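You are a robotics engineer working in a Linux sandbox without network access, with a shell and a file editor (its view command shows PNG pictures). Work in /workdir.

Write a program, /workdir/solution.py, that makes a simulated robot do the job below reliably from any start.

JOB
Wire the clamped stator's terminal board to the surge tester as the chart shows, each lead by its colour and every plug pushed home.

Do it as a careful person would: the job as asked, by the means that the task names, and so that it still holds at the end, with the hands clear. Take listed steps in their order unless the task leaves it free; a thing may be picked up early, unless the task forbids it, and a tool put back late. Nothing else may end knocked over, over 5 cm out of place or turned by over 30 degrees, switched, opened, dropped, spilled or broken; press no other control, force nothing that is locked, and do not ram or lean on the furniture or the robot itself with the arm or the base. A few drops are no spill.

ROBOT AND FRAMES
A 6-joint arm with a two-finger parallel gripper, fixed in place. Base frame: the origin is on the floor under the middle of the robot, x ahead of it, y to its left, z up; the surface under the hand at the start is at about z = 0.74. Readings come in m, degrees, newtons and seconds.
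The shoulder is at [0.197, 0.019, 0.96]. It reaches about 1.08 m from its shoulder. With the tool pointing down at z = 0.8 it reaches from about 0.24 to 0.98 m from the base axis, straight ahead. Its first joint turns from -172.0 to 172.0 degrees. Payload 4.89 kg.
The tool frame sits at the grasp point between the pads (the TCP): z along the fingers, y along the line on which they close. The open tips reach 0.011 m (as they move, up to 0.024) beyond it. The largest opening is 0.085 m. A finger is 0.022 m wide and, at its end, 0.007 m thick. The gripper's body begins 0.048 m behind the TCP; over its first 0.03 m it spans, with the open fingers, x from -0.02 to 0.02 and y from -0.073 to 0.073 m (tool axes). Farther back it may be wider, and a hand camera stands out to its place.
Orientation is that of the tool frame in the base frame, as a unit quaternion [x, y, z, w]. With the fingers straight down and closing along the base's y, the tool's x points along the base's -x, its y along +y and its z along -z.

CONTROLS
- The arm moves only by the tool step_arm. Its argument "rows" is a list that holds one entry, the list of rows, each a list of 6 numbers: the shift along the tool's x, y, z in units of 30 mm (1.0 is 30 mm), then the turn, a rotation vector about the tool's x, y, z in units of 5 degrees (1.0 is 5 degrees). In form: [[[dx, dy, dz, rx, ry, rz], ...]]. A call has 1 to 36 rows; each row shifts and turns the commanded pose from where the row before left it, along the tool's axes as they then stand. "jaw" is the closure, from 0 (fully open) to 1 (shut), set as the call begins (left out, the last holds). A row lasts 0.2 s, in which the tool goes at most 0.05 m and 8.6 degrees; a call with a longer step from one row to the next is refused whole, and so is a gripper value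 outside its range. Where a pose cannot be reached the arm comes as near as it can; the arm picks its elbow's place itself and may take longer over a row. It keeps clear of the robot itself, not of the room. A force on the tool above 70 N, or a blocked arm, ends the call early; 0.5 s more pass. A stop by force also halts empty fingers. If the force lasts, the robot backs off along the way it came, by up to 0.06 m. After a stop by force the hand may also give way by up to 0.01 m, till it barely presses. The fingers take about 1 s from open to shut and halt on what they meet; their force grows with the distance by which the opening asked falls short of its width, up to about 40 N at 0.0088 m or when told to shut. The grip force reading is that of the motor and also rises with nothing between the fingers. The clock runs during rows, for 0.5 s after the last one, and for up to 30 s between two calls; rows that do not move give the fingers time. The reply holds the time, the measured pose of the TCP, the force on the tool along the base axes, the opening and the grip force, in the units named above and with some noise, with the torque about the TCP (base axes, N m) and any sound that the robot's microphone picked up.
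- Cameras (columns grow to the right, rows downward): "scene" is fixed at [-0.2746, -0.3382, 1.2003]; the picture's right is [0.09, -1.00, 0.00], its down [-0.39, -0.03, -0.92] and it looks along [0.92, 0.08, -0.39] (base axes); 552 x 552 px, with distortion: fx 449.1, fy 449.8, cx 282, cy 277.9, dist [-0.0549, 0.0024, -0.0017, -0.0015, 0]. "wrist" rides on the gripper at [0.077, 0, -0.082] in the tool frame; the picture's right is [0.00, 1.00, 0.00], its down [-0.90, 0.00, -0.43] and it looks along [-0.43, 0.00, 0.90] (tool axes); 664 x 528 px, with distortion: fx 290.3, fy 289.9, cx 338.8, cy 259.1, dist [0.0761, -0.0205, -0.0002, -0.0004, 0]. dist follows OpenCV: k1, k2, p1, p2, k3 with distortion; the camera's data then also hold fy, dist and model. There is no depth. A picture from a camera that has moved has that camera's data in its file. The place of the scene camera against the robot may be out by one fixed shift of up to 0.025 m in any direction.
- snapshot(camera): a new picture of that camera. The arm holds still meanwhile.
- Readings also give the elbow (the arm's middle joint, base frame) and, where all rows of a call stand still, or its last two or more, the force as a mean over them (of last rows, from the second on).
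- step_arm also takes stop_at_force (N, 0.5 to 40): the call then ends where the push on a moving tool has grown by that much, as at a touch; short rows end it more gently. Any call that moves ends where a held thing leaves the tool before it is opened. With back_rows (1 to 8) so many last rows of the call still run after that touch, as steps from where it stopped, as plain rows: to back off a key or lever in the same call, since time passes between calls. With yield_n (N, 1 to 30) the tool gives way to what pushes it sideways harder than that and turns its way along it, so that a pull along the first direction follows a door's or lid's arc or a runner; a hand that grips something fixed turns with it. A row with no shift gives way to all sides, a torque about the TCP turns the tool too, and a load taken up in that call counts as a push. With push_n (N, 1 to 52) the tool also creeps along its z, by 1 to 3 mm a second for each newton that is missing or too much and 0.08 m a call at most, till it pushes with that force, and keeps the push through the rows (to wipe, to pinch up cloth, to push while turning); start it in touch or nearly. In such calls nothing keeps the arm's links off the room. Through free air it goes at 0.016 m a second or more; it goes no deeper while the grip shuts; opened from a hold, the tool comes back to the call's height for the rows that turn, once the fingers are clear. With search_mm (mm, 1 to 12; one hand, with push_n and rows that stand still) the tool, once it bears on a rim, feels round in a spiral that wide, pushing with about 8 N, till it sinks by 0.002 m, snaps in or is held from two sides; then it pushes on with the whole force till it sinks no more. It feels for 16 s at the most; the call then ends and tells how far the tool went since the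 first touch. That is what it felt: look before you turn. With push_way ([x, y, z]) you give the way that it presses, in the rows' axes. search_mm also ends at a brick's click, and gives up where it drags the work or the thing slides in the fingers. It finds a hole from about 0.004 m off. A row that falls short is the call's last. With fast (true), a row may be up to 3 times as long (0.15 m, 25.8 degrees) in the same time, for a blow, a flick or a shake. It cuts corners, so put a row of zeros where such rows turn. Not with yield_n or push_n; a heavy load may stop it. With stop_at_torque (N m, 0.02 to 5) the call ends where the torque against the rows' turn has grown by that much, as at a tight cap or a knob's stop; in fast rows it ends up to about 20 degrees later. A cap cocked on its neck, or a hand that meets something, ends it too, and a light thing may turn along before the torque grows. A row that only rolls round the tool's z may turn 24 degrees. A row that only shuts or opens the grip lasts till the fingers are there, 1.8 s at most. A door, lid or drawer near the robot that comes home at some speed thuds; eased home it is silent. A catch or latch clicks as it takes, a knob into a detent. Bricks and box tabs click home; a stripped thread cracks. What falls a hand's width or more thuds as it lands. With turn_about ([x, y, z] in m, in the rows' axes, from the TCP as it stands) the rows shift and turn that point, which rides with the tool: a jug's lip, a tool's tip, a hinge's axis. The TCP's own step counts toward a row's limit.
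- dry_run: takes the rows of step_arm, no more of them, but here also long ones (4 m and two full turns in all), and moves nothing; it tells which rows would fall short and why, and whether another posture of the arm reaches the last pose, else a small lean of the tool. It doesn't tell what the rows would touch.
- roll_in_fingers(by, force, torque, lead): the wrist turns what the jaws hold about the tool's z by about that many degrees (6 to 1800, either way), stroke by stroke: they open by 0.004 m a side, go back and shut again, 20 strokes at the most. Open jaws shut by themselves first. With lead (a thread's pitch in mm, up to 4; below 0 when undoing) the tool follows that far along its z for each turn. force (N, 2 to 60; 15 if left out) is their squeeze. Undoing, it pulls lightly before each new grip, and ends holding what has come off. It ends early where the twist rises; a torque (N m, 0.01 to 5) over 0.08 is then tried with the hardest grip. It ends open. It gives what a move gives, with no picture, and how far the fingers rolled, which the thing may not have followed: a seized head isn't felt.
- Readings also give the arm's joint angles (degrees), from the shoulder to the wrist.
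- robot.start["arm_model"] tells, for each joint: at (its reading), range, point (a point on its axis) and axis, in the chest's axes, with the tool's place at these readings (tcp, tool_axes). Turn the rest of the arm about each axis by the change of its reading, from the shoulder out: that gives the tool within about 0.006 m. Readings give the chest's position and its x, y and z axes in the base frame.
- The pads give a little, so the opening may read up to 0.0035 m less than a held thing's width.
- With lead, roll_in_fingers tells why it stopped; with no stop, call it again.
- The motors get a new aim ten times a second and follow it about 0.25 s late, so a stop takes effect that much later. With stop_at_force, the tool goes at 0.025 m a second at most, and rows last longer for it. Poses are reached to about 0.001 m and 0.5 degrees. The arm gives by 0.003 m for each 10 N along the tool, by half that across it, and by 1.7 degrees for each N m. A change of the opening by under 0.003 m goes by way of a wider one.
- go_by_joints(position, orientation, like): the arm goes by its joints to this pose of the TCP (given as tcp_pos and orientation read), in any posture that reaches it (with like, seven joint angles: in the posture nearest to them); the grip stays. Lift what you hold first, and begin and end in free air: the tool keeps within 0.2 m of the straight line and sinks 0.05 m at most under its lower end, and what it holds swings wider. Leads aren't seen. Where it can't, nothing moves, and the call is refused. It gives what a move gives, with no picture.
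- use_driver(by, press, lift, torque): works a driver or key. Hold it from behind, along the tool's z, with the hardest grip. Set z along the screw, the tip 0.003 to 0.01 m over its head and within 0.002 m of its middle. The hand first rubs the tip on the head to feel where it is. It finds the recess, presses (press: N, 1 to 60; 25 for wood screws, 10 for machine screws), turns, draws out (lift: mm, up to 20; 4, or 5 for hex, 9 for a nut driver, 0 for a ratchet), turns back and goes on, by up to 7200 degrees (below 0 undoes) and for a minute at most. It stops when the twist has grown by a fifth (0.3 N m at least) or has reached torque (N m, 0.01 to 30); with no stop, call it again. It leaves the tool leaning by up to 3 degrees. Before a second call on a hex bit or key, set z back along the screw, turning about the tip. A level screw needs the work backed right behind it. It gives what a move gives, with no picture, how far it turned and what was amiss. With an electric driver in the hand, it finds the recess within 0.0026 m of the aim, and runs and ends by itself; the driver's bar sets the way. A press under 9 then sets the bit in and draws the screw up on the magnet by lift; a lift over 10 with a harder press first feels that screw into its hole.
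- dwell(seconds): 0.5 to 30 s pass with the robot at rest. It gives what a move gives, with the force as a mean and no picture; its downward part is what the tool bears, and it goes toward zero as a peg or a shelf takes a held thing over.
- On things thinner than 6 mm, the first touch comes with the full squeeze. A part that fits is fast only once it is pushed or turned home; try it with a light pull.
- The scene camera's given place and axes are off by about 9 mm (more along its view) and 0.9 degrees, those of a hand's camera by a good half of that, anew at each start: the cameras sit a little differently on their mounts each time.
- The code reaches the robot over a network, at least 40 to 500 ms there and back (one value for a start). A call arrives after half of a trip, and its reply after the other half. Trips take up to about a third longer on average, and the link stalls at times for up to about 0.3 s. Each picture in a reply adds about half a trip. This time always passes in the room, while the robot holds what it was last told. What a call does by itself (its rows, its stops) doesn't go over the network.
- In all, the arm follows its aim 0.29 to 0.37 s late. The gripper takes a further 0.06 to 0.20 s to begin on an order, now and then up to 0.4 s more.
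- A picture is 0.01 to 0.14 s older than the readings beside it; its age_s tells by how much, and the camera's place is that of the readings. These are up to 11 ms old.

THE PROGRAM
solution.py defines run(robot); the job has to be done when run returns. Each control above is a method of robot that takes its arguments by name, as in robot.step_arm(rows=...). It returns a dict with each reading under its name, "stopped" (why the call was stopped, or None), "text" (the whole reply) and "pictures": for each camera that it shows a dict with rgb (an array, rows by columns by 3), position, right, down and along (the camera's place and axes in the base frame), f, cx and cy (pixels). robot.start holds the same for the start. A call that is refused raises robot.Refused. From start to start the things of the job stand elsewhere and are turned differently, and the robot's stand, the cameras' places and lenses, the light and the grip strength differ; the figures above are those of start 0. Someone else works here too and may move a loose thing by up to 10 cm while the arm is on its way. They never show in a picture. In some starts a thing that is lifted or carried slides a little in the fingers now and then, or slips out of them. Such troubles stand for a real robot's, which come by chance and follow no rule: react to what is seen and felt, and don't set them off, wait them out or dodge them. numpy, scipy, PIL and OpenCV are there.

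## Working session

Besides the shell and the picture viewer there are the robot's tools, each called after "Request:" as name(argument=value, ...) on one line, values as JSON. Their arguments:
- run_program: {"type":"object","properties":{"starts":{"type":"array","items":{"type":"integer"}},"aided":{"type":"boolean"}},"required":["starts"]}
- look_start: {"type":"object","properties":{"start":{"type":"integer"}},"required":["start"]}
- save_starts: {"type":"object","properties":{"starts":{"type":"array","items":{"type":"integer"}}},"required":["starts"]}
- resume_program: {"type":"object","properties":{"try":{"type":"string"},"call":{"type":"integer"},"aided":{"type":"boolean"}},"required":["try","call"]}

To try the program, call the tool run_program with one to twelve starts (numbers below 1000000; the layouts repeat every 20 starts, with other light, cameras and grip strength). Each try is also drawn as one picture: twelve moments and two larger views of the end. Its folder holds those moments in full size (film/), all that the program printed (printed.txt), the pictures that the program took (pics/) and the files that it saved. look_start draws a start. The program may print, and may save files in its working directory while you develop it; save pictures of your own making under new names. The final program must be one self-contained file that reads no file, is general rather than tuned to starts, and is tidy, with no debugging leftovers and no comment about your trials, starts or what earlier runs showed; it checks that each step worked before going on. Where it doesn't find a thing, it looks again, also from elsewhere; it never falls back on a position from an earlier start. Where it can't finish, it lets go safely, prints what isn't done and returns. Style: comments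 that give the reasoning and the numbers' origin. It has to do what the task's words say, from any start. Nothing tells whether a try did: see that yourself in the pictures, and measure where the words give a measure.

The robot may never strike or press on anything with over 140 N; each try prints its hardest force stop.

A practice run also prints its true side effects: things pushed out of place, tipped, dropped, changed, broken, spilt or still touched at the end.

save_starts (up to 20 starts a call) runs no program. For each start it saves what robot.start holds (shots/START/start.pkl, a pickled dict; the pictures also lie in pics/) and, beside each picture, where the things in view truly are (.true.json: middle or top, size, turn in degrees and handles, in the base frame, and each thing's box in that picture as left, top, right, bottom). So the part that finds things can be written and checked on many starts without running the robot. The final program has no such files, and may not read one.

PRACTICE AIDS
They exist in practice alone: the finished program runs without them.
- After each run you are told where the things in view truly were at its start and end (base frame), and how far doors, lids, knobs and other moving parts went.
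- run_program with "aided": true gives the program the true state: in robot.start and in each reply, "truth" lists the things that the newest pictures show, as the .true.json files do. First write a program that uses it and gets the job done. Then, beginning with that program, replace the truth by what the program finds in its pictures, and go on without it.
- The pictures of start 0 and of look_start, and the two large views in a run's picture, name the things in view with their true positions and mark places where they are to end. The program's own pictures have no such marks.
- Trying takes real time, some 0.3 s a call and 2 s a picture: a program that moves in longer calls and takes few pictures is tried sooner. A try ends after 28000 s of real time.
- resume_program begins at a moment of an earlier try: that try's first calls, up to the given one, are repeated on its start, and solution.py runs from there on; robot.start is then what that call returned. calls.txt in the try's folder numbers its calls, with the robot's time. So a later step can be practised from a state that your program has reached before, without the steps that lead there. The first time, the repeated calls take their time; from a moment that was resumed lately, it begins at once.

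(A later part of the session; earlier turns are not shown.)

```bash
cd /workdir; cat src/w_job.py
```

```text
# ---------------------------------------------------------------- getting about and looking

CAMERA = np.array([0.077, 0.0, -0.082])
SIGHT = unit([-0.24, 0.0, 0.97])   # in tool axes: the middle of that part of the picture which the fingers leave free
LOOPS = np.array([(-0.22, 0.10, -0.18, 0.18, 0.15)])   # the box round the panels in which wired leads hang


class Sight:
    """What one look down at the table shows: plugs, things that may be plugs, and the cables."""

    def __init__(self, view, bench, middle, loose):
        """`loose` tells how many plugs of each colour there are to find."""
        top = TopView(view, bench, RADIUS, middle, 0.33)
        self.plugs, self.doubtful = [], []
        for colour, count in loose.items():
            sure, doubtful = top.plugs(colour)
            self.plugs += sure[:count]
            self.doubtful += doubtful if len(sure) < count else []
        self.eye, self.cables = view.pos, TopView(view, bench, 0.002, middle, 0.33)

    def others(self, plug):
        return [p for p in self.plugs + self.doubtful if p is not plug]


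class Scout:
    """Moves the empty hand round the bench and looks."""

    def __init__(self, robot):
        self.robot, self.arm = robot, Arm(robot)
        self.base = self.arm.kin.base
        self.bench = None
        self.standing = {}    # socket: colour of the plug that is home in it
        self.last_seen = {}   # colour: where a loose plug of it was seen last
        self.side = 1         # of the panels, left or right, on which the hand worked last
        self.phantoms = []    # places at which a closer look showed no plug

    def sockets_with(self, colour):
        return [socket for socket, c in self.standing.items() if c == colour]

    def open_colours(self):
        return [colour for colour in COLOURS if len(self.sockets_with(colour)) < 2]

    def obstacles(self, half=0.008, top=BODY + BOOT + 0.003, but=None):
        """The fixed things and a box round every standing plug."""
        feet = self.bench.local(self.bench.sockets[[socket for socket in self.standing if socket != but]])
        return np.vstack([self.bench.boxes] + [(u - half, u + half, v - half, v + half, h + top) for u, v, h in feet])

    def with_arches(self):
        """The fixed things and the space in which the springy cables of standing plugs arch, up to 0.16 m high."""
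        if not self.bench:
            return None
        v = self.bench.local(self.bench.sockets[list(self.standing)])[:, 1]
        return np.vstack([self.bench.boxes] + [(-0.12, 0.06, x - 0.06, x + 0.06, 0.16) for x in v])

    def clearance(self, path, opening, kin=None, boxes=None):
        """For each pose the gap between hand or arm and the things on the bench.

        Near a joint's limit a degree counts as a millimetre, so that one margin serves for both."""
        kin = kin or self.arm.kin
        places, axes = np.array([p for p, _ in path]), np.array([R for _, R in path])
        q = kin.joints(places, axes)
        margin = np.degrees(kin.margin(q)) / 1000
        gaps = np.where(margin > 0.004, 1.0, np.where(margin > 0, margin, -1.0))
        good = gaps > -1
        if self.bench is not None and good.any():
            balls = hand_balls(opening)
            points = np.concatenate([places[good, None] + np.einsum("nij,kj->nki", axes[good], balls[:, :3]), kin.forward(q[good])[2]], 1)
            radii = np.r_[balls[:, 3], 0.065, 0.08, 0.075, 0.065]   # the hand, then the forearm and the wrist's housings
            # The finger tips may come right down to the table, so they are not held against it.
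            over_table = points[..., 2] - self.bench.table + np.where(radii < 0.005, 0.03, 0)
            room = np.minimum(self.bench.room(points, self.obstacles() if boxes is None else boxes), over_table)
            gaps[good] = np.minimum(gaps[good], (room - radii).min(1))
        return gaps

    def passable(self, path, opening, gap, kin=None):
        """Whether the arm can run through all the poses, keeping this gap and with no joint passing its end stop."""
        q = (kin or self.arm.kin).joints(np.array([p for p, _ in path]), np.array([R for _, R in path]))
        return np.abs(np.diff(q, axis=0)).max(initial=0) < 0.5 and self.clearance(path, opening, kin).min() > gap

    def among_loops(self, path):
        return (self.clearance(path, 0.06, boxes=LOOPS) < 0) & bool(self.standing)

    def move(self, path, wary=False, settle=1, **options):
        """Follow a path.  Among the wired leads, stop at a pull of 5 N, since 9 N on a cable would draw its plug."""
        inside = np.flatnonzero(self.among_loops(path) | wary)
        first, last = (inside[0], inside[-1] + 1) if len(inside) else (0, 0)
        parts = [(part, guard) for part, guard in ((path[:first], {}), (path[first:last], {"stop_at_force": 5}), (path[last:], {})) if part]
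        return all(self.arm.follow(part, settle=settle * (part is parts[-1][0]), **options, **guard) for part, guard in parts)

    def swing(self, a, b):
        """Poses from a to b with every joint turning evenly, which keeps them all within their ranges."""
        kin = self.arm.kin
        qa, qb = kin.joints(*a)[0], kin.joints(*b)[0]
        if np.isnan(qa + qb).any():
            return between(a, b)
        q = np.linspace(qa, qb, int(np.abs(qb - qa).max() / np.radians(2)) + 3)[1:-1]
        q[:, :2] = np.maximum(q[:, :2], kin.mast(q) + 0.075)
        return list(zip(*kin.forward(q)[:2])) + [b]

    def raised(self, pose, z):
        """The pose lifted towards height z, drawn in or out from the shoulder as far as the arm's reach asks."""
        inward = heading(bearing(self.base - pose[0]))
        for share in (1, 0.7, 0.4):
            for back in sorted(np.arange(-0.1, 0.2, 0.01), key=abs):
                lifted = (pose[0] + UP * share * max(z - pose[0][2], 0) + inward * back, pose[1])
                if self.clearance([lifted], 0.03)[0] > 0.004 and self.passable(between(pose, lifted), 0.03, -0.01):
                    return lifted
        return pose

    def rise(self):
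        """Lift the hand out from among the wired leads."""
        arm = self.arm
        for pull, turn in ((4, 180), (4, 90), (4, -90), (5, 0), (6, 180), (8, 90), (12, -90), (20, 0)):
            if not self.among_loops([arm.aim])[0] or arm.follow(between(arm.aim, self.raised(arm.aim, self.bench.table + 0.22)), stop_at_force=pull):
                return
            note("hooked", arm.force, self.bench.local(arm.pose[0]))
            # Give the cable slack and step out from under it, first away from the side on which the camera stands out.
            low = moved(arm.aim, -0.025 * UP)
            path = through(arm.aim, low, moved(low, 0.07 * heading(bearing(arm.aim[1][:, 0]) + np.radians(turn))))
            free = np.argmax(np.r_[self.clearance(path, arm.width) < 0.002, True])
            if free:
                arm.follow(path[:free], stop_at_force=3)
        raise Trouble("the hand is caught in a cable")

    def travel(self, goal, kin=None, opening=None, settle=2):
        """Take the empty hand to a pose, over the top of the leads that stand in the sockets."""
        arm = self.arm
        self.rise()
        if kin not in (None, arm.kin):
            self.change_posture(kin, bearing(goal[0] - self.base))
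        table = self.bench.table if self.bench else 0.74
        ways = []
        for height in (0.17, 0.23, 0.30, 0.37):
            a, b = self.raised(arm.aim, table + height), self.raised(goal, table + height)
            over = self.swing(a, b)
            gap = min(min(p[2] for p, _ in over) - table - 0.12, self.clearance(over, 0.085, boxes=self.with_arches()).min())
            ways.append((min(gap, 0.02) if self.among_loops(over).any() else gap, between(arm.aim, a) + over + between(b, goal)))
            if ways[-1][0] > 0.02:
                break
        arrived = self.move(max(ways, key=lambda way: way[0])[1], opening=opening, settle=settle)
        if not arrived and not arm.reading["stopped"]:
            # The arm would not take some pose on that way; high over the bench it can find a way of its own.
            arm.go(*self.raised(arm.aim, table + 0.4))
            arm.go_by_joints(*self.raised(goal, table + 0.4), arm.kin)
            arrived = self.move(between(arm.aim, goal), opening=opening, settle=settle)
        if not arrived:
            raise Trouble(f"the arm was stopped on its way: {arm.reading['stopped'] or 'out of reach'}")
        arm.trim()

    def change_posture(self, kin, towards):
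        """The wrist is turned over high above the table and near the base, where nothing stands."""
        towards = np.clip(towards, -1.2, 0.7)   # farther left the elbow would meet the mast
        place = np.r_[self.base[:2], 1.13] + 0.45 * heading(towards)
        if self.bench:
            self.travel((place, tool_axes(towards, 0.5, np.pi - self.arm.kin.sense * 0.9)), settle=0)
        self.arm.go_by_joints(place, tool_axes(towards, 0.5, np.pi - kin.sense * 0.9 if kin.sense > 0 else np.pi), kin)
        if self.arm.kin is not kin:
            raise Trouble("the wrist did not turn over")

    def viewpoint(self, target, distance, yaw=None, lean=0.25, roll=0.0):
        """The free pose nearest to one that looks at the target along `yaw`, `lean` from straight down."""
        yaw = bearing(target - self.base) if yaw is None else yaw
        poses, costs = [], []
        for farther in (0, 0.06, 0.12):
            for turn in np.radians([0, -15, 15, -30, 30, -50, 50, -75, 75, -110, 110]):
                for more in np.radians(np.arange(-24, 50, 6)):
                    sight = heading(yaw + turn) * np.sin(lean + more) - UP * np.cos(lean + more)
                    axes = Rot.from_rotvec(sight * roll).as_matrix() @ tool_axes(yaw + turn, lean + more + np.arcsin(-SIGHT[0]), np.pi)
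                    poses.append((target - sight * (distance + farther) - axes @ CAMERA, axes))
                    costs.append(abs(more) + 0.4 * abs(turn) + 6 * farther)
        costs = np.where((self.clearance(poses, 0.085) > 0.03) & ~self.among_loops(poses), costs, np.inf)
        if np.isinf(costs.min()):
            raise Trouble("no pose to look from")
        return poses[costs.argmin()]

    def look_at(self, target, distance, **how):
        self.travel(self.viewpoint(target, distance, **how), opening=0.085)
        return self.arm.look()

    def survey(self):
        """Find both panels, then fit them and the hand camera's mount to views from several sides."""
        start, base, z = self.robot.start, self.base, 0.74 + PANEL_HEIGHT
        guesses = []
        for name in ("scene", "wrist"):
            boards, testers = find_panels(View(start["pictures"][name]), z, base)
            pair = side_by_side(boards, testers)
            if pair:
                guesses.insert(0, (pair[0][:3] + pair[1][:3]) / 2)
            guesses += [b[:3] for b in boards[:1]]
        own = bearing(self.arm.pose[0] - base)
        sweep = [np.r_[base[:2], z] + 0.55 * heading(np.clip(own + a, -1.5, 1.5)) for a in (0, 0.6, -0.6, 1.2, -1.2, 1.8)]
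        self.change_posture(self.arm.postures[0], bearing((guesses + sweep)[0] - base))
        for guess in guesses[:1] + sweep:
            view = self.look_at(guess, 0.40)
            panels = side_by_side(*find_panels(view, z, base))
            if panels:
                break
        else:
            raise Trouble("the terminal board and the tester were not found")
        self.bench = bench = Bench(panels)
        views = [view]
        for v, distance, turn, lean, roll in ((0.03, 0.24, -0.5, 0.3, -0.9), (-0.03, 0.24, 0.5, 0.3, 0.9), (0, 0.22, 0, 0.75, 0)):
            views.append(self.look_at(bench.at(0, v, PANEL_HEIGHT), distance, yaw=bench.yaw + turn, lean=lean, roll=roll))
        # Glare can hide a ring, so more views are added till every socket has shown in two.
        for distance, turn, lean in ((0.28, 0, 0.1), (0.26, -0.3, 0.6), (0.26, 0.3, 0.6), (0.2, 0, 0.4)):
            panels = [best_window(views, panel) for panel in panels]
            for reach in (0.006, 0.003, 0.002):
                sightings = [(view, p, i, ring_centre(view, point, reach))
                             for view in views for p in (0, 1) for i, point in enumerate(grid_points(panels[p]))]
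                sightings = [s for s in sightings if s[3] is not None]
                self.arm.mount, panels, miss = calibrate(sightings, panels)
            self.bench = bench = Bench(panels)
            if np.bincount([6 * s[1] + s[2] for s in sightings], minlength=12).min() >= 2 and miss < 0.5:
                note("survey", len(sightings), miss, self.arm.mount, panels)
                return views
            views.append(self.look_at(bench.at(0, 0, PANEL_HEIGHT), distance, yaw=bench.yaw + turn, lean=lean))
        raise Trouble("not all twelve sockets were found")

    def colours_of_sockets(self, views):
        """The lead's colour for each of the twelve sockets, from the chart.  The tester's own rings tell which group is its."""
        bench = self.bench
        circle = 0.008 * np.array([heading(a) for a in np.linspace(0, 2 * np.pi, 24)])
        rings = np.array([np.median(sample(view.rgb, view.project(bench.sockets[6:, None] + circle)), axis=1) for view in views])
        # Glare only adds light, so each ring is taken from the view in which it is darkest but one.
        rings = name_colours(rings[np.argsort(rings.sum(2), axis=0)[1], np.arange(6)])[0]
        for distance, turn, lean in ((0.38, 0, 0.9), (0.33, 0.3, 1.0), (0.43, -0.3, 0.8), (0.30, 0, 0.8)):
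            groups = read_chart(self.look_at(bench.at(0.28, 0, 0.12), distance, yaw=bench.yaw + turn, lean=lean), bench)
            if groups:
                return groups[1] + groups[0] if groups[0] == rings != groups[1] else groups[0] + groups[1]
        raise Trouble("the chart could not be read")

    def overview(self, target, distance=0.37, turn=0.0):
        """Look down at the table."""
        loose = {colour: 2 - len(self.sockets_with(colour)) for colour in self.open_colours()}
        sight = Sight(self.look_at(target, distance, yaw=self.bench.yaw + turn), self.bench, target, loose)
        sight.plugs = [p for p in sight.plugs if p.quality > 0.9 or all(p.gap(place) > 0.01 for place in self.phantoms)]
        self.last_seen.update({plug.colour: plug.face for plug in sorted(sight.plugs, key=lambda p: p.quality)})
        return sight

    def find(self, colours):
        """A sight that shows a loose plug of one of these colours, or None."""
        bench = self.bench
        hints = bench.local([self.last_seen.get(colour, bench.origin) for colour in colours])[:, :2]
        # The leads lie beside the panels, but may have been drawn to the front.  One side is finished before the other.
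        places = [(u, v * side) for u, v in ((0.05, 0.33), (-0.1, 0.15), (-0.1, 0.45)) for side in (1, -1)]
        places.sort(key=lambda p: np.linalg.norm(hints - p, axis=1).min() + 0.1 * (p[0] < 0) + 0.15 * (p[1] * self.side < 0))
        looks = [(bench.at(*p), 0.37, 0.0) for p in places] + [(bench.at(*p), 0.3, -0.6 * np.sign(p[1])) for p in places[:3]]
        closer = 3
        while looks:
            sight = self.overview(*looks.pop(0))
            if any(p.colour in colours for p in sight.plugs):
                return sight
            for rough in [p for p in sight.doubtful if p.colour in colours][:min(closer, 1)]:
                closer -= 1
                looks.insert(0, (rough.middle, 0.25, 0.0))
        return None
```

```bash
cd /workdir; cat src/x_hands.py
```

```text
# ---------------------------------------------------------------- taking a plug and pushing it home

PAD_CORNER = np.array([-0.011, 0.0, 0.024])   # the corner of a nearly shut pad that is lowest in a leaning hand
ROUND_PLUG = 0.024   # opening that clears a plug by 4.5 mm a side, too little to gather a cable in with it
LOOK_UP = 0.05       # height over a grasp from which the plug is seen between the fingers
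THICK, THIN = (0.0125, 0.0162), (0.0006, 0.0055)   # what the shut fingers read on a plug's body, and on a pin or a cable


def plug_in_hand(slant):
    """Face and way, in tool axes, of a plug taken from the table at this angle between its pin and the fingers.

    The pads' corner reaches 6.5 mm below the plug's axis, 1 mm short of the table."""
    way = np.array([np.sin(slant), 0, np.cos(slant)])
    above = np.array([np.cos(slant), 0, -np.sin(slant)])
    return PAD_CORNER + 0.0065 * above + (0.0065 * (np.tan(slant) - 1 / np.tan(slant)) / 2 + HOLD) * way, way


def grasp_pose(plug, slant):
    axes = tool_axes(bearing(plug.way), np.pi / 2 - slant + np.arcsin(plug.way[2]), np.pi)
    return plug.face - axes @ plug_in_hand(slant)[0], axes


def upright_pose(point, held, yaw):
    """The pose in which the held plug points straight down with its face at `point`, the fingers leaning out along `yaw`."""
    face, way = held
    axes = tool_axes(yaw, np.arctan2(way[0], way[2]), 0)
    axes = Rot.from_rotvec(np.cross(axes @ way, -UP)).as_matrix() @ axes
    return point - axes @ face, axes


def at_height(pose, z):
    return np.r_[pose[0][:2], z], pose[1]


def fingers_fit(pose, opening, others):
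    """Whether the fingers' ends, which are 3.5 mm thick to either side of these points, stay 1 mm off other plugs."""
    points = pose[0] + np.array([(x, s * (opening / 2 + 0.0035), z) for s in (-1, 1) for x in (-0.009, 0, 0.009)
                                 for z in (0.021, 0.012, 0.003)]) @ pose[1].T
    return all(other.gap(points).min() > 0.0045 for other in others)


class Hands(Scout):
    """Takes plugs from the table and puts them into sockets."""

    def __init__(self, robot):
        super().__init__(robot)
        self.gripped = None   # the widths that the fingers read for as long as they hold what they were closed on
        self.wary = False     # whether the lead at hand has given trouble, so that it is carried slowly
        self.pops = 0         # how many of the pops heard are accounted for
        self.spots = []       # where something has been gripped or laid since the last plug went home

    def worn(self, points, radius):
        """How often each of these places has been tried in vain."""
        return sum((np.linalg.norm(points - spot, axis=-1) < radius for spot in self.spots), np.zeros(np.shape(points)[:-1]))

    def turning_path(self, start, goal, face, corners, kin, gap):
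        """Poses that take a held plug's face through corners (u, v, h) while the hand turns over, or None."""
        roll = np.sign((kin.joints(*goal) - kin.joints(*start))[0, 5])
        if np.isnan(roll):
            return None
        a, b = (Rot.from_matrix(pose[1]).as_euler("ZYZ") for pose in (start, goal))
        turn = np.array([wrap(b[0] - a[0]), b[1] - a[1], roll * ((roll * (b[2] - a[2])) % (2 * np.pi))])
        first, last = (self.bench.local(pose[0] + pose[1] @ face) for pose in (start, goal))
        corners = np.array([first, *corners, last])
        marks = np.r_[0, np.cumsum(np.linalg.norm(np.diff(corners, axis=0), axis=1) + 1e-6)]
        along = np.linspace(0, marks[-1], max(70, int(marks[-1] / 0.01)))
        points = self.bench.origin + np.array([np.interp(along, marks, c) for c in corners.T]).T @ self.bench.frame
        # High up the hand leans out farther, since the wrist would meet its end stop.
        high = ramp(points[:, 2] - self.bench.table, 0.22, 0.52)[:, None] * [0, -1, 0]
        for lean, (begin, end) in product((0.6, 0.25) if high.any() else (0,), ((0.15, 0.85), (0.4, 1.0), (0.0, 0.5), (0.65, 1.0))):
            share = ramp((along - marks[1]) / (marks[-1] - marks[1]), begin, end)
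            axes = Rot.from_euler("ZYZ", a + share[:, None] * turn + lean * high).as_matrix()
            path = list(zip(points - axes @ face, axes))
            if self.passable(path, 0.015, gap, kin):
                return path
        return None

    def carry_path(self, start, held, socket, yaw, kin, gap):
        """Poses that take a held plug to above a socket and turn it upright, or None.

        The way leads over the table in front of the panels, so that the cable trails there and not over the
        sockets, and high enough to pass over the other leads."""
        point = self.bench.sockets[socket]
        u, v, h = self.bench.local(start[0] + start[1] @ held[0])
        for high in (0.18, 0.155, 0.13) if len(self.standing) > 1 else (0.13,):
            goal = upright_pose(point + UP * (high - PANEL_HEIGHT), held, yaw)
            for lane, rise in ((-0.10, 0.06), (-0.10, 0.12), (-0.13, 0.06), (-0.05, 0.12)):
                corners = [(u, v, max(rise, h)), (min(lane, u), np.clip(v, -0.25, 0.25), high), (lane, self.bench.local(point)[1], high)]
                path = self.turning_path(start, goal, held[0], corners, kin, gap)
                if path:
                    return path
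        return None

    def insertion_yaws(self, held, socket, kin):
        """The directions of the fingers with which a plug so held can go into the socket, with their gaps to other leads."""
        yaws = self.bench.yaw + np.radians(np.arange(-90, 91, 10))
        home = [upright_pose(self.bench.sockets[socket] - UP * 0.002, held, yaw) for yaw in yaws]
        boxes = self.obstacles(but=socket)
        good = self.clearance(home, ROUND_PLUG, kin, boxes) > 0.001
        for shift in (lambda axes: UP * 0.09, lambda axes: axes[:, 2] * -0.07):
            good &= self.clearance([moved(pose, shift(pose[1])) for pose in home], ROUND_PLUG, kin, boxes) > 0
        # A standing plug's cable arches up to 7 cm over the panel.
        return yaws[good], self.clearance(home, ROUND_PLUG, kin, self.obstacles(0.02, 0.07, socket))[good]

    def plan(self, plug, others, socket, postures=None):
        """The best way to take this plug and put it in: (posture, slant, yaw at the socket), or None."""
        bench = self.bench
        mates = self.sockets_with(plug.colour)
        side = np.sign(((bench.sockets[mates[0]] if mates else plug.face) - bench.sockets[socket]) @ bench.left)
        options = []
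        for kin in postures or self.arm.postures:
            for slant in np.radians([30, 35, 40, 45]):
                grasp, held = grasp_pose(plug, slant), plug_in_hand(slant)
                if (self.clearance([grasp, moved(grasp, UP * LOOK_UP)], ROUND_PLUG, kin).min() < 0.003
                        or not fingers_fit(grasp, ROUND_PLUG, others)):
                    continue
                for yaw, gap in zip(*self.insertion_yaws(held, socket, kin)):
                    roll = np.sign((kin.joints(*upright_pose(bench.sockets[socket], held, yaw)) - kin.joints(*grasp))[0, 5])
                    # The cable ends up on the side to which the hand rolls; a hand turned that way lets it fall to the front.
                    cost = (abs(yaw - bench.yaw - roll * 0.9) + 0.8 * (roll != side) + 3 * abs(slant - np.radians(32))
                            + 25 * max(-gap, 0) + 0.4 * (kin is not self.arm.kin) + 0.3 * (kin.sense > 0))
                    options.append((cost, kin, slant, yaw))
        for _, kin, slant, yaw in sorted(options, key=lambda o: o[0])[:20]:
            if self.carry_path(grasp_pose(plug, slant), plug_in_hand(slant), socket, yaw, kin, 0.002):
                return kin, slant, yaw
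        return None

    def reach(self, goal):
        """Go gently to a pose in two legs; the second makes up for what the joints' friction left over in the first."""
        arm = self.arm
        short = moved(goal, unit(arm.aim[0] - goal[0]) * 0.012)
        if arm.go(*short, step=0.02, settle=2, stop_at_force=7):
            arm.go(goal[0] + short[0] - arm.pose[0], goal[1], step=0.004, settle=2, stop_at_force=7)
        # A finger that stands on a cable stays 4 mm high, which still gives a grip.
        if arm.pose[0][2] - goal[0][2] > 0.005:
            raise Trouble("the fingers did not get down beside the plug")

    def close(self, widths):
        self.arm.grip(0)
        self.arm.trim()
        self.gripped = widths
        note("grip", self.arm.width, self.arm.force)
        if not widths[0] < self.arm.width < widths[1]:
            self.gripped = None
            raise Trouble(f"the fingers closed to {self.arm.width * 1000:.1f} mm, not on what they were meant for alone")

    def holding(self):
        return self.gripped is not None and self.arm.width > self.gripped[0]

    def let_go(self):
        """Open and lift the hand.  If it has carried a lead, it comes upright, so that the cable slides off the fingers."""
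        arm, carried, self.gripped = self.arm, self.gripped, None
        if arm.width < 0.02:
            arm.grip(ROUND_PLUG)
        arm.trim()
        place, axes = arm.aim
        tips, lean, paths = place + 0.02 * axes[:, 2], np.arccos(-axes[2, 2]), []
        for rest in (0.1, 0.3, 0.5) if carried and lean > 0.7 else ():
            turn = Rot.from_rotvec(unit(np.cross(UP, axes[:, 2])) * (lean - rest)).as_matrix()
            steep = (tips + turn @ (place - tips) + 0.02 * UP, turn @ axes)
            paths.append(through(arm.aim, steep, moved(steep, 0.06 * UP)))
        plain = between(arm.aim, self.raised(arm.aim, place[2] + 0.05))
        self.move(next((path for path in paths if self.passable(path, ROUND_PLUG, 0)), plain), step=0.02, settle=0)

    def grip_plug(self, plug, kin, pose_for, opening=ROUND_PLUG):
        """Look at a lying plug once more from just above and close the fingers on it.  Returns the plug as gripped."""
        arm = self.arm
        self.travel(moved(pose_for(plug), UP * LOOK_UP), kin, opening=ROUND_PLUG)
        near = fit_lying(arm.look(), plug)
        note("near", near.quality, (near.face - plug.face) * 1000, near.way[2])
        if near.quality < 0.6:
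            raise Trouble("the plug is not where it was seen")
        if self.clearance([pose_for(near)], opening)[0] < 0:
            raise Trouble("there is no room for the hand at the plug")
        if opening != ROUND_PLUG:
            arm.grip(opening)
        self.reach(pose_for(near))
        self.close(THICK if opening == ROUND_PLUG else THIN)
        return near

    def carry(self, path, step=0.03, settle=2, wary=False):
        arrived = self.move(path, wary, settle, step=step) if wary else self.arm.follow(path, step, settle)
        if not self.holding():
            raise Trouble("the plug slipped out of the fingers")
        if not arrived:
            raise Trouble(f"the hand was stopped on its way: {self.arm.reading['stopped'] or 'out of reach'}")

    def connect(self, plug, sight, socket):
        """Take a plug as it lies and put it into its socket.  Returns whether there was a way to."""
        plan = self.plan(plug, sight.others(plug), socket)
        if plan:
            kin, slant, yaw = plan
            note("plan", kin.sense, np.degrees(slant), np.degrees(yaw - self.bench.yaw), self.bench.local(plug.face))
            self.spots.append(plug.middle)
            self.deliver(self.grip_plug(plug, kin, lambda p: grasp_pose(p, slant)), socket, yaw)
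        return bool(plan)

    def deliver(self, plug, socket, yaw):
        """Take the plug just gripped to its socket and push it home.  If it will not go in, it goes back to the table."""
        arm = self.arm
        place, axes = arm.pose
        held = (plug.face - place) @ axes * [1, 0, 1], unit(plug.way @ axes * [1, 0, 1])
        path = self.carry_path(arm.aim, held, socket, yaw, arm.kin, -0.004)
        if not path:
            raise Trouble("there is no way from here to the socket")
        try:
            self.carry(path, wary=self.wary or self.among_loops(path[:1])[0])
            self.seat(held, socket, yaw)
        except Trouble:
            if self.holding():
                self.go_back(path)
            raise
        self.standing[socket] = plug.colour
        self.withdraw()

    def go_back(self, path):
        """Take the held plug back along a path to just above its start.  Returns whether nothing held it up."""
        arm = self.arm
        k = np.argmin([np.linalg.norm((p - arm.pose[0]) * [1, 1, 0.3]) + 0.1 * np.linalg.norm(R - arm.pose[1]) for p, R in path])
        back = through(arm.aim, at_height(arm.aim, max(path[k][0][2], arm.aim[0][2])), path[k])
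        return arm.follow(back + [pose for pose in path[k::-1] if pose[0][2] > path[0][0][2] + 0.025], stop_at_force=12)

    def set_down(self):
        """Lower what the hand holds till it touches, so that it does not fall when the fingers open."""
        arm = self.arm
        lowest = (arm.aim[0] + np.array([PAD_CORNER, PAD_CORNER * [-1, 1, 1]]) @ arm.aim[1].T)[:, 2].min()
        if lowest > self.bench.table + 0.005:
            arm.go(*moved(arm.aim, UP * (self.bench.table + 0.002 - lowest)), step=0.004, stop_at_force=3)

    def measure_hold(self, held):
        """The plug's place in the fingers, seen against two backgrounds."""
        arm = self.arm
        sights = [(arm.look(), arm.pose)]
        self.carry([moved(arm.aim, -0.015 * UP - 0.02 * self.bench.away)])
        sights.append((arm.look(), arm.pose))
        face, way = plug_between_fingers(sights, held)
        turn = np.arctan2(way[0], way[2]) - np.arctan2(held[1][0], held[1][2])
        slide = (face - way * HOLD - held[0] + held[1] * HOLD) @ way
        note("held", *held, np.degrees(turn), slide * 1000, face[1] * 1000)
        # The pictures may be out by -7 to 4 degrees and by 2 mm; within that, the grasp itself tells more.
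        if -7 < np.degrees(turn) < 4:
            face, way = held[0] * [1, 0, 1] + [0, face[1], 0] + held[1] * slide * (abs(slide) > 0.002), held[1]
        return face, way

    def seat(self, held, socket, yaw):
        """From above its socket, push the held plug home until it snaps."""
        arm, point = self.arm, self.bench.sockets[socket]
        above, tried = arm.aim[0][2], []
        for attempt in range(4):
            held = self.measure_hold(held)
            yaws = [y for y in self.insertion_yaws(held, socket, arm.kin)[0]
                    if self.passable(between(arm.aim, upright_pose(point + UP * 0.09, held, y)), 0.015, 0)]
            if not yaws or not 0.25 < held[1][0] < 0.75:
                raise Trouble("the plug has slid in the fingers")
            yaw = min(yaws, key=lambda y: abs(y - yaw) + sum(abs(y - t) < 0.3 for t in tried))
            tried.append(yaw)
            home = upright_pose(point, held, yaw)
            self.carry(between(arm.aim, at_height(home, arm.aim[0][2])), settle=0)
            # The hand may come down on another lead's arch, which gives way to a firmer push.
            if arm.go(*moved(home, UP * (PIN + 0.008)), step=0.02, settle=2, stop_at_force=9 + 4 * attempt):
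                snaps = arm.heard("snap")
                for stroke in (2 * attempt, 2 * attempt + 1, None):
                    home = self.find_mouth(home)
                    if home and self.push_home(home, snaps):
                        return
                    if home and arm.pose[0][2] < home[0][2] - 0.004:
                        raise Trouble("the plug gave way in the fingers instead of going in")
                    if not home or stroke is None:
                        break
                    self.rake(home, stroke)
            arm.trim()
            self.carry([moved(arm.aim, UP * 0.03)], step=0.01, settle=0)
            self.carry(between(arm.aim, at_height(arm.aim, above)), wary=True)
        raise Trouble("the plug did not go into its socket")

    def find_mouth(self, home):
        """Dab the pin on the panel till it sinks in.  Returns `home` moved to where it did, or None.

        Sliding the pin about under a push would turn the plug in the fingers.  Each dab goes to where the mouth
        most likely is: the aim is out by some 1.7 mm along the fingers and 1 mm across, now and then by more."""
        def taken(offsets):
            return ramp(np.linalg.norm(offsets[..., :2], axis=-1), 0.0016, 0.0008)

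        arm, ahead = self.arm, heading(bearing(home[1][:, 2]))
        along, across = (m.ravel() * 0.0005 for m in np.mgrid[-16:17, -8:9])
        spots = along[:, None] * ahead + across[:, None] * np.cross(UP, ahead)
        belief = (1 + ((along / 0.0017) ** 2 + (across / 0.001) ** 2) / 4) ** -3
        lag = (arm.aim[0] - arm.pose[0]) * [1, 1, 0]   # what the joints' friction has left over
        heights = []
        for _ in range(14):
            spot = spots[(taken(spots[:, None] - spots) @ belief).argmax()]
            over = moved(home, spot + lag + UP * (PIN + 0.004))
            arm.follow([at_height(arm.aim, over[0][2]), over, at_height(over, home[0][2] + 0.005)], step=0.003, settle=2, stop_at_force=6)
            heights.append(arm.pose[0][2] - home[0][2])
            # On the panel the pin leaves the plug 14 to 16 mm high; a little lower, it is sticking in the mouth.
            if 0.0105 < heights[-1] < (heights[-2] - 0.0017 if len(heights) > 1 else 0.013):
                note("stick", heights[-1] * 1000)
                arm.go(*at_height(arm.aim, home[0][2] + 0.005), step=0.003, settle=2, stop_at_force=10)
            off = arm.pose[0] - home[0]
            note("in", spot * 1000, off * 1000, arm.force)
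            if self.holding() and off[2] < 0.0105:
                return moved(home, off * [1, 1, 0])
            # Touches that keep coming too early, or later and later, show that the plug is not held as measured.
            if not self.holding() or len(heights) > 2 and (min(heights[-3:]) > 0.0185 or max(heights[-2:]) < np.median(heights[:3]) - 0.0008):
                return None
            belief *= 1 - 0.9 * taken(spots - off)
            lag += 0.5 * (spot - off) * [1, 1, 0]
        return None

    def push_home(self, home, snaps):
        """Press the plug down; returns whether there have been more snaps than `snaps`.

        The detent takes 12 to 17 N and the arm gives 3 mm for 10 N; from about 22 N on the plug slides in the fingers."""
        arm = self.arm
        for depth in (0.0065, 0.009, 0.0115):
            arm.go(*at_height(arm.aim, home[0][2] - depth), step=0.002, settle=3)
            note("home", (arm.pose[0] - home[0]) * 1000, arm.force, arm.heard("snap") - snaps)
            if arm.force[2] > (12 if arm.heard("snap") > snaps else 21) or arm.reading["stopped"]:
                break
        return arm.heard("snap") > snaps

    def rake(self, home, stroke):
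        """Draw the pin out and use it to push aside a cable that has got under the plug."""
        arm, bench = self.arm, self.bench
        # The plug's face has stopped on a 4 mm cable, so this much higher the pin's tip is 1 mm over the panel.
        centre = at_height(home, arm.pose[0][2] + 0.0142)
        arm.go(*at_height(arm.aim, centre[0][2] + 0.002), step=0.004, settle=2)
        note("rake", stroke, arm.force)
        angles = bench.yaw + np.arange(16) * np.pi / 8
        steps = np.arange(0.003, 0.064, 0.003)
        free = [np.argmax(np.r_[self.clearance([moved(centre, heading(a) * s) for s in steps], 0.015) < 0.003, True]) * 0.003 for a in angles]

        def spot(angle, distance, up=0.0):
            room = np.interp(angle, angles, free, period=2 * np.pi)
            return moved(centre, heading(angle) * min(distance, room) + UP * up)

        # Ever wider spirals take turns with straight strokes to each side.
        if stroke % 2 == 0:
            path = [spot(2 * np.pi * t, (0.02 + 0.008 * stroke) * min(t, 1)) for t in np.linspace(0, 2, 97)]
        else:
            angle = bench.yaw + {1: np.pi, 3: 0, 5: np.pi / 2, 7: -np.pi / 2}[stroke]
            path = [spot(0, 0, 0.02), spot(angle + np.pi, 0.016, 0.02), spot(angle + np.pi, 0.016), spot(angle, 0.06)]
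        arm.follow(path, step=0.008, settle=0, stop_at_force=8)
        arm.follow(through(arm.aim, moved(arm.aim, UP * 0.003), moved(centre, UP * 0.003)), step=0.008, settle=2, stop_at_force=8)

    def withdraw(self):
        """Take the push off a standing plug, open, and leave along the fingers and then upward."""
        arm = self.arm
        self.gripped = None
        arm.go(*arm.pose, settle=0)
        arm.grip(ROUND_PLUG)
        arm.trim()
        arm.go(arm.aim[0] - arm.aim[1][:, 2] * 0.06, step=0.02, stop_at_force=4)
        self.rise()

    def reach_standing(self, home, kin):
        """Set the open fingers round a plug that stands in its socket, coming along them."""
        self.travel(moved(home, home[1][:, 2] * -0.07), kin, opening=ROUND_PLUG)
        self.reach(home)
```

```bash
cd /workdir; cat src/y_shift.py src/z_run.py
```

```text
# ---------------------------------------------------------------- moving a plug that lies awkwardly

LEAD = 0.45           # length of a cable
ROUND_CABLE = 0.016   # opening that clears a cable by 6 mm a side
ROUND_PIN = 0.009     # opening with which a finger fits between the pins of two plugs that touch
CAGE = 0.018          # opening in which a lying plug is loose but cannot swing away


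def steep_pose(point, yaw, tilt, depth):
    """Fingers astride something that runs through `point` along `yaw`, their lowest corner `depth` below it."""
    lowest = PAD_CORNER[2] * np.cos(tilt) - PAD_CORNER[0] * abs(np.sin(tilt))
    return point - heading(yaw) * 0.02 * np.sin(tilt) + UP * (lowest - depth), tool_axes(yaw, tilt, np.pi)


def turned(pose, about, angle, shift):
    """The pose turned about the upright through a point, then shifted."""
    turn = Rot.from_rotvec(UP * angle).as_matrix()
    return about + turn @ (pose[0] - about) + shift, turn @ pose[1]


def trail(nodes, shifts):
    """Where a chain's last two nodes end up when its first is drawn along each of the shifts."""
    lengths = np.linalg.norm(np.diff(nodes, axis=0), axis=1)
    chains = np.repeat(nodes[None], len(shifts), axis=0)
    for _ in range(40):
        chains[:, 0] += shifts / 40
        for k, length in enumerate(lengths):
            chains[:, k + 1] = chains[:, k] + length * unit(chains[:, k + 1] - chains[:, k])
    return chains[:, -2], chains[:, -1]


class Shifter(Hands):
    """Brings a plug that the leaning hand cannot take to where it can."""

    def handiness(self, middles, yaws, others):
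        """For plugs that would lie so: 1 if they and slightly different ones can be taken, less if only some can."""
        bench = self.bench
        ways = np.c_[np.cos(yaws), np.sin(yaws), 0 * yaws]
        faces = middles + ways * BODY / 2
        u, v, _ = bench.local(middles).T
        # The table ends 0.21 m in front of the panels' middle and 0.6 m to either side.
        free = (u > -0.15) & (np.abs(v) < 0.52) & (np.minimum(bench.room(faces + ways * PIN), bench.room(faces - ways * BODY)) > 0.012)
        for other in others:
            free &= other.gap(middles) > 0.03
        slant, share = np.radians(35), np.zeros(len(faces))
        for swivel in (-0.25, 0, 0.25) if free.any() else ():
            axes = Rot.from_euler("ZYZ", [(yaw + swivel, np.pi / 2 + slant, np.pi) for yaw in yaws[free]]).as_matrix()
            poses = list(zip(faces[free] - axes @ plug_in_hand(slant)[0], axes))
            share[free] += np.max([(self.clearance(poses, 0.045, kin) > 0.004) * (0.9 if kin.sense > 0 else 1) for kin in self.arm.postures], 0) / 3
        return share

    def steep_grips(self, point, way, depth, opening, others, tilts, swivels=(0,), least=0.002):
        """Ways to stand the fingers astride a plug or a cable, as (cost, posture, turn from `way`, tilt)."""
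        grips = []
        for kin in self.arm.postures:
            tries = [(back + swivel, tilt) for back in (0, np.pi) for swivel in swivels for tilt in np.radians(tilts)]
            poses = [steep_pose(point, bearing(way) + turn, tilt, depth) for turn, tilt in tries]
            gaps = np.min([self.clearance([moved(pose, UP * up) for pose in poses], opening, kin) for up in (0.003, 0.025, LOOK_UP)], 0)
            grips += [(abs(tilt - 0.2) + 2 * abs(np.sin(turn)) + 0.4 * (kin is not self.arm.kin) + 100 * max(0.008 - gap, 0), kin, turn, tilt)
                      for (turn, tilt), pose, gap in zip(tries, poses, gaps) if gap > least and fingers_fit(pose, opening, others)]
        return sorted(grips, key=lambda grip: grip[0])

    def slack(self, colour, points, spent=0.0):
        """How much cable is left over between points and the lead's standing plug, from which 0.1 m goes to come down."""
        mates = self.sockets_with(colour)
        if not mates:
            return np.ones(np.shape(points)[:-1])
        return LEAD - spent - 0.10 - np.linalg.norm((points - self.bench.sockets[mates[0]])[..., :2], axis=-1)

    def handy_places(self, plug, sight, socket):
        """Ways in which this plug could lie instead and be taken to its socket, the least trouble first."""
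        bench, others = self.bench, sight.others(plug)
        u, v, turn = (m.ravel() for m in np.meshgrid(np.arange(-0.12, 0.15, 0.03), np.arange(-0.48, 0.49, 0.03), np.arange(-1.2, 1.21, 0.3)))
        places, yaws = bench.origin + np.c_[u, v, 0 * u + RADIUS] @ bench.frame, bench.yaw + turn
        ways = np.c_[np.cos(yaws), np.sin(yaws), 0 * yaws]
        far = np.linalg.norm(places - plug.middle, axis=1)
        clutter = np.max([sight.cables.clutter(places + ways * a + np.cross(UP, ways) * b) for a in (-0.015, 0, 0.015) for b in (-0.015, 0, 0.015)], 0)
        cost = (5 * far + 0.7 * np.abs(wrap(yaws - bearing(plug.way))) + 0.5 * clutter + 0.3 * np.abs(turn)
                + 0.5 * self.worn(places, 0.04) + 0.5 * (np.abs(v) < 0.2) * bool(self.standing))
        order = np.flatnonzero((far > 0.025) & (far < 0.45) & (self.slack(plug.colour, places) > 0))
        order = order[np.argsort(cost[order])][:1200]
        handy = self.handiness(places[order], yaws[order], others)
        tried = []
        for k in order[np.argsort(cost[order] + 3 * (1 - handy) + 99 * (handy < 0.5))][:np.sum(handy >= 0.5)]:
            if len(tried) < 25 and not any(np.linalg.norm(places[k] - places[t]) < 0.035 and abs(turn[k] - turn[t]) < 0.35 for t in tried):
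                tried.append(k)
                laid = Plug(plug.colour, places[k] + ways[k] * BODY / 2, ways[k])
                if self.plan(laid, others, socket):
                    yield laid

    def hop(self, start, end, kin):
        """Poses that lift a held plug as little as will do and lower it to just above another place, or None."""
        for height in (0.03, 0.08, 0.14, 0.18):
            a, b = (at_height(pose, max(pose[0][2] + 0.015, end[0][2] + height)) for pose in (start, end))
            path = through(moved(start, UP * 0.004), a, b, moved(end, UP * 0.01))
            if self.passable(path, 0.03, 0.002, kin) and (height == 0.18 or self.clearance(between(a, b), 0.03, kin, self.with_arches()).min() > -0.05):
                return path
        return None

    def move_plug(self, plug, sight, socket):
        """Take a plug from above, by its body or else by its pin, and lay it in a handy place.  Returns whether there was a way to."""
        others = sight.others(plug)
        grips = [(cost + extra + 0.8 * bool(turn) + self.worn(plug.at(along), 0.01), along, opening, kin, turn, tilt)
                 for extra, along, opening, tilts in ((0, -BODY / 2, ROUND_PLUG, (-15, 0, 15, 30, 45)), (1.2, PIN, ROUND_PIN, (-15, 0, 15)))
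                 for cost, kin, turn, tilt in self.steep_grips(plug.at(along), plug.way, 0.0065, opening, others, tilts)]
        for laid in self.handy_places(plug, sight, socket) if grips else ():
            for _, along, opening, kin, turn, tilt in sorted(grips, key=lambda grip: grip[0])[:12]:
                def pose_for(p):
                    return steep_pose(p.at(along), bearing(p.way) + turn, tilt, 0.0065)

                path = self.hop(pose_for(plug), pose_for(laid), kin)
                if path:
                    note("move", self.bench.local(plug.middle), self.bench.local(laid.middle), np.degrees(wrap(bearing(laid.way) - bearing(plug.way))), along, kin.sense, turn, tilt)
                    self.spots += [plug.at(along), laid.middle]
                    self.grip_plug(plug, kin, pose_for, opening)
                    self.carry(path, step=0.02, settle=1, wary=True)
                    self.arm.go(*pose_for(laid), step=0.004, stop_at_force=3)
                    self.last_seen[plug.colour] = laid.middle
                    if along > 0 or turn or not self.lean_over(laid, others, socket):
                        self.let_go()
                    return True
        return False

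    def lean_over(self, plug, others, socket):
        """Change to the leaning grasp without letting the plug free, since its cable would spring back; then put it in."""
        arm = self.arm
        plan = self.plan(plug, others, socket, [arm.kin])
        if not plan:
            return False
        _, slant, yaw = plan
        grasp = grasp_pose(plug, slant)
        # The pads' corner sags by 2 mm as the hand leans over.
        path = through(arm.aim, moved(arm.aim, UP * 0.003), moved(grasp, UP * 0.003), grasp)
        if not self.passable(path, CAGE, 0):
            return False
        self.gripped = None
        arm.grip(CAGE)
        if not arm.follow(path, settle=2, stop_at_force=7) and arm.pose[0][2] > grasp[0][2] + 0.004:
            return False
        note("lean", np.degrees(slant), np.degrees(yaw - self.bench.yaw), (arm.pose[0] - grasp[0]) * 1000)
        arm.look()
        self.close(THICK)
        self.deliver(Plug(plug.colour, plug.face, heading(bearing(arm.pose[1][:, 2]))), socket, yaw)
        return True

    def draw_cable(self, plug, sight, socket):
        """Take a plug's cable and draw the plug along the table.  Returns whether there was a way to."""
        bench, line, others = self.bench, sight.cables.trace(plug), sight.others(plug)
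        angles, lengths = (m.ravel() for m in np.meshgrid(np.arange(-1.75, 1.76, 0.25), (0.05, 0.08, 0.12, 0.16, 0.21)))
        options, last = [], -9
        for i in range(4, min(len(line) - 2, 40)):
            way = unit(line[i - 2] - line[i + 2])
            beside = np.array([line[i] + way * a + np.cross(UP, way) * b for a in (-0.01, 0, 0.01) for b in (-0.014, -0.01, -0.007, 0.007, 0.01, 0.014)])
            if i < last + 4 or sight.cables.clutter(beside).max() > 0.5 or bench.local(line[i])[0] < -0.2:
                continue
            grips = self.steep_grips(line[i], way, 0.001, ROUND_CABLE, others + [plug], (-15, 0, 15, 30, 45, 60), (0, -0.4, 0.4), 0.004)
            if not grips:
                continue
            last = i
            shifts = np.array([heading(bearing(-way) + a) * d for a, d in zip(angles, lengths)])
            boots, middles = trail(np.vstack([line[i:2:-5], line[0], np.r_[plug.middle[:2], line[0, 2]]]), shifts)
            handy = self.handiness(middles + UP * 0.0055, np.arctan2(*(middles - boots).T[1::-1]), others)
            slack = self.slack(plug.colour, line[i] + shifts, 0.006 * i)
            good = (bench.local(line[i] + shifts)[:, 0] > -0.19) & (slack > min(0, self.slack(plug.colour, line[i], 0.006 * i)))
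            good &= (handy > 0.25) & (np.linalg.norm(middles - plug.middle, axis=1) > 0.025)
            cost = grips[0][0] + 0.02 * i + self.worn(line[i], 0.015) + 3 * lengths + 0.3 * np.abs(angles) + 3 * (1 - handy)
            options += [(cost[k], line[i], way, grips, shifts[k], angles[k], middles[k]) for k in np.flatnonzero(good)]
        for _, point, way, grips, shift, angle, middle in sorted(options, key=lambda o: o[0])[:60]:
            for _, kin, turn, tilt in grips[:4]:
                pose = steep_pose(point, bearing(way) + turn, tilt, 0.001)
                # The hand turns with the cable, so that no kink is left to spring back.
                for share in (1, 0.5, 0):
                    end = turned(pose, point, share * np.clip(angle, -1, 1), shift + UP * 0.008)
                    if self.passable(between(moved(pose, UP * 0.008), end), ROUND_CABLE, 0.003, kin):
                        note("draw", len(line), bench.local(point), shift @ bench.frame.T, bench.local(middle), kin.sense, turn, tilt)
                        self.spots.append(point)
                        self.grip_cable(plug.colour, point, way, kin, pose)
                        self.arm.go(*moved(self.arm.aim, UP * 0.008), settle=0)
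                        self.arm.go(*end, step=0.02, stop_at_force=5)
                        self.let_go()
                        self.last_seen[plug.colour] = middle
                        return True
        return False

    def grip_cable(self, colour, point, way, kin, pose):
        """Look at a cable once more from just above, set the fingers down astride it and close them."""
        arm = self.arm
        self.travel(moved(pose, UP * LOOK_UP), kin, opening=ROUND_PLUG)
        top = TopView(arm.look(), self.bench, 0.002, point, 0.06)
        offsets, side = np.arange(-0.012, 0.0121, 0.001), np.cross(UP, way)
        like = top.read(top.like[..., COLOURS.index(colour)], point + offsets[:, None, None] * side + np.linspace(-0.008, 0.008, 9)[:, None] * way)
        like = np.convolve(like.mean(1), np.ones(3) / 3, "same") - 10 * np.abs(offsets)
        note("cable", like.max(), offsets[like.argmax()])
        if like.max() < 0.2:
            raise Trouble("the cable is not where it was seen")
        pose = moved(pose, side * offsets[like.argmax()])
        arm.go(*moved(pose, UP * 0.012), step=0.02, opening=ROUND_CABLE, stop_at_force=6)
        arm.go(*moved(pose, -UP * 0.003), step=0.003, stop_at_force=3)
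        arm.go(*moved(arm.pose, UP * 0.001), settle=0)
        self.close(THIN)

    def haul_paths(self, socket):
        """How to lay out anew the lead that stands in a socket: (posture, pose at the socket, high path, low path), or None.

        Both paths run from the table to the socket.  Taken backward, the high one lifts the whole lead, lets its
        far plug touch down beside the panels and draws it toward the robot, so that its pin ends up pointing away."""
        bench, point = self.bench, self.bench.sockets[socket]
        loose = [bench.local(self.last_seen[c])[1] for c in self.open_colours() if c in self.last_seen and c != self.standing[socket]]
        sides = sorted((1, -1), key=lambda side: sum(v * side > 0 for v in loose) + np.linalg.norm(bench.at(0, 0.3 * side) - self.base))
        for side, top, kin, slant, back in product(sides, (0.55, 0.47, 0.42), self.arm.postures, np.radians([30, 45]), (0.12, 0.04)):
            held = plug_in_hand(slant)
            lay = grasp_pose(Plug("", bench.at(back - 0.08, 0.27 * side, RADIUS), heading(bench.yaw)), slant)
            corners = [(back - 0.08, 0.27 * side, 0.05), (back - 0.23, 0.31 * side, 0.25), (back, 0.35 * side, 0.42),
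                       (back, 0.35 * side, top), (-0.03, bench.local(point)[1], top)]
            for yaw, _ in sorted(zip(*self.insertion_yaws(held, socket, kin)), key=lambda y: abs(y[0] - bench.yaw) - 50 * y[1])[:4]:
                high = self.turning_path(lay, upright_pose(point + UP * 0.09, held, yaw), held[0], corners, kin, 0.002)
                low = high and self.carry_path(lay, held, socket, yaw, kin, 0.002)
                if low:
                    return kin, upright_pose(point, held, yaw), high, low
        return None

    def haul(self, colour):
        """Pull out a lead's standing plug and lay the lead out anew.  Returns whether there was a way to."""
        arm, mates = self.arm, self.sockets_with(colour)
        paths = mates and self.haul_paths(mates[0])
        if not paths:
            return False
        kin, home, high, low = paths
        note("haul", colour, kin.sense, self.bench.local(high[0][0]), np.degrees(bearing(home[1][:, 2]) - self.bench.yaw))
        self.reach_standing(home, kin)
        self.close(THICK)
        pops = arm.heard("pop")
        arm.go(*moved(arm.aim, UP * 0.03), step=0.004)
        if arm.heard("pop") > pops:
            self.pops += 1
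            del self.standing[mates[0]]
        if mates[0] in self.standing:
            self.withdraw()
            raise Trouble("the standing plug did not come out")
        self.last_seen[colour] = high[0][0]
        if not self.go_back(high):
            self.go_back(low)
        self.set_down()
        self.let_go()
        return True

# ---------------------------------------------------------------- the job

class Job(Shifter):
    """Decides afresh after every step, from what stands in the sockets and what is seen on the table."""

    PATIENCE, STEPS = 16, 100   # tries for one plug, and for all

    def __init__(self, robot):
        super().__init__(robot)
        self.wanted = [None] * 12                       # the chart's colour for each socket
        self.tried = {colour: [] for colour in COLOURS}   # what has been tried since a plug of this colour last went home

    def burden(self, plug, sight):
        """How much it speaks against taking this plug next.

        A cable drags along what lies on it, and an outer plug's cable sweeps its twin against the units.  A lead
        that has been begun is finished before more cables come to lie on it."""
        def out(p):
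            return abs(self.bench.local(p.middle)[1])

        covers = sight.cables.covers(plug, [colour for colour in self.open_colours() if colour != plug.colour])
        sweeps = any(p.colour == plug.colour and out(p) < out(plug) and self.bench.room(p.middle) < 0.09 for p in sight.plugs)
        return (3 * covers + 2 * sweeps + 10 * out(plug) + 5 * (1 - plug.quality) + 0.5 * self.worn(plug.middle, 0.01)
                - 2.5 * len(self.sockets_with(plug.colour)) + 0.4 * len(self.tried[plug.colour]))

    def socket_for(self, plug):
        """The nearer socket comes first, so that the twin is dragged least."""
        empty = [socket for socket in range(12) if self.wanted[socket] == plug.colour and socket not in self.standing]
        return min(empty, key=lambda socket: np.linalg.norm(self.bench.sockets[socket] - plug.face))

    def choose(self, colours):
        """The colour to work on next, and a sight that shows a loose plug of it, if one was found."""
        begun = [colour for colour in colours if self.sockets_with(colour)]
        sight = self.find(begun or colours)
        if not sight:
            self.phantoms = []
            return min(begun or colours, key=lambda colour: len(self.tried[colour])), None
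        plug = min((p for p in sight.plugs if p.colour in colours), key=lambda p: self.burden(p, sight))
        note("seen", *["%s %.2f %.1f," % (p.colour[:3], p.quality, self.burden(p, sight)) for p in sight.plugs], [p.colour[:3] for p in sight.doubtful])
        self.side = np.sign(self.bench.local(plug.face)[1])
        if (self.tried[plug.colour] or plug.quality < 0.9 or unit(sight.eye - plug.face)[2] < 0.8
                or not self.plan(plug, sight.others(plug), self.socket_for(plug))):
            closer = self.overview(plug.middle, 0.25)
            own = [p for p in closer.plugs if p.colour == plug.colour]
            if all(p.gap(plug.middle) > 0.01 for p in own):
                self.phantoms.append(plug.middle)
            if own or plug.quality < 0.9:
                sight = closer
        return plug.colour, sight

    def work_on(self, colour, sight):
        """Do the simplest thing for this lead that is possible and has not failed too often."""
        tried = self.tried[colour]
        self.wary = bool(tried)
        plugs = [p for p in sight.plugs if p.colour == colour] if sight else []
        burdens = [self.burden(p, sight) for p in plugs]
        options = [(rank + burden - min(burdens), way, (plug, sight, self.socket_for(plug))) for plug, burden in zip(plugs, burdens)
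                   for way, rank in ((self.connect, 0), (self.move_plug, 1.5), (self.draw_cable, 2.6))]
        if plugs or not sight or len(tried) > 2:
            options.append((5.2 - 0.25 * len(tried), self.haul, (colour,)))
        # After the plug has been shifted, taking it as it lies deserves a fresh try.
        counts = tried if not tried or tried[-1] == self.connect else [way for way in tried if way != self.connect]
        for _, way, arguments in sorted(options, key=lambda option: option[0] + counts.count(option[1])):
            note("==", colour, arguments[-1], way.__name__, len(plugs), len(tried))
            tried.append(way)
            if way(*arguments):
                return
            tried.pop()
        tried += [None] * (1 if sight else 4)
        raise Trouble(f"the {colour} plug lies where the hand cannot get at it" if plugs else f"no loose {colour} plug was seen")

    def check_standing(self):
        """A plug was heard to pop out.  Feel the standing ones, the least visible first, and press them home."""
        arm, bench = self.arm, self.bench
        view = self.look_at(bench.at(-0.04, 0, PANEL_HEIGHT), 0.33, yaw=bench.yaw, lean=0.3)

        def visible(socket):
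            plug = Plug("", bench.sockets[socket], -UP)
            return fit_plug([view], plug, lambda face, way: np.r_[(face - plug.face) / 0.001, way[:2] / 0.02], (0.0015,)).quality

        held = plug_in_hand(np.radians(35))
        for socket in sorted(self.standing, key=visible):
            ways = [(gap - (kin is not arm.kin), kin, yaw) for kin in arm.postures for yaw, gap in zip(*self.insertion_yaws(held, socket, kin))]
            if self.pops < arm.heard("pop") and ways:
                _, kin, yaw = max(ways, key=lambda way: way[0])
                # Held 5 mm higher than usual, a plug that stands proud can be pushed all the way.
                home = upright_pose(bench.sockets[socket] + UP * 0.005, held, yaw)
                self.reach_standing(home, kin)
                arm.grip(0)
                note("check", socket, arm.width)
                if arm.width < THICK[0]:
                    del self.standing[socket]
                self.pops += socket not in self.standing or self.push_home(home, arm.heard("snap"))
                self.withdraw()
        self.pops = arm.heard("pop")

    def recover(self):
        """After trouble: put down what the hand holds and take the hand away."""
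        try:
            if self.holding():
                self.set_down()
            self.let_go()
            self.rise()
        except Trouble as trouble:
            print(trouble)

    def do(self):
        self.wanted = self.colours_of_sockets(self.survey())
        for side in (1, -1):
            self.overview(self.bench.at(0.05, 0.33 * side))
        self.side = -1
        for _ in range(self.STEPS):
            colours, before = [c for c in self.open_colours() if len(self.tried[c]) < self.PATIENCE], set(self.standing)
            try:
                if self.pops < self.arm.heard("pop"):
                    self.check_standing()
                elif colours:
                    self.work_on(*self.choose(colours))
                else:
                    break
            except Trouble as trouble:
                print(f"Trying again: {trouble}")
                note("trouble", trouble)
                self.recover()
            for socket in set(self.standing) - before:
                self.tried[self.wanted[socket]], self.spots = [], []
        # The hand ends open and well above the leads.
        self.travel(self.viewpoint(self.bench.at(-0.04, 0, PANEL_HEIGHT), 0.35, self.bench.yaw), opening=0.085)


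def run(robot):
    job = Job(robot)
    try:
        job.do()
    except Trouble as trouble:
        print(trouble)
    for socket in range(12):
        if socket not in job.standing:
            print(f"Not done: socket {socket % 6 + 1} of the {'tester' if socket >= 6 else 'terminal board'} lacks its {job.wanted[socket] or ''} plug")
```

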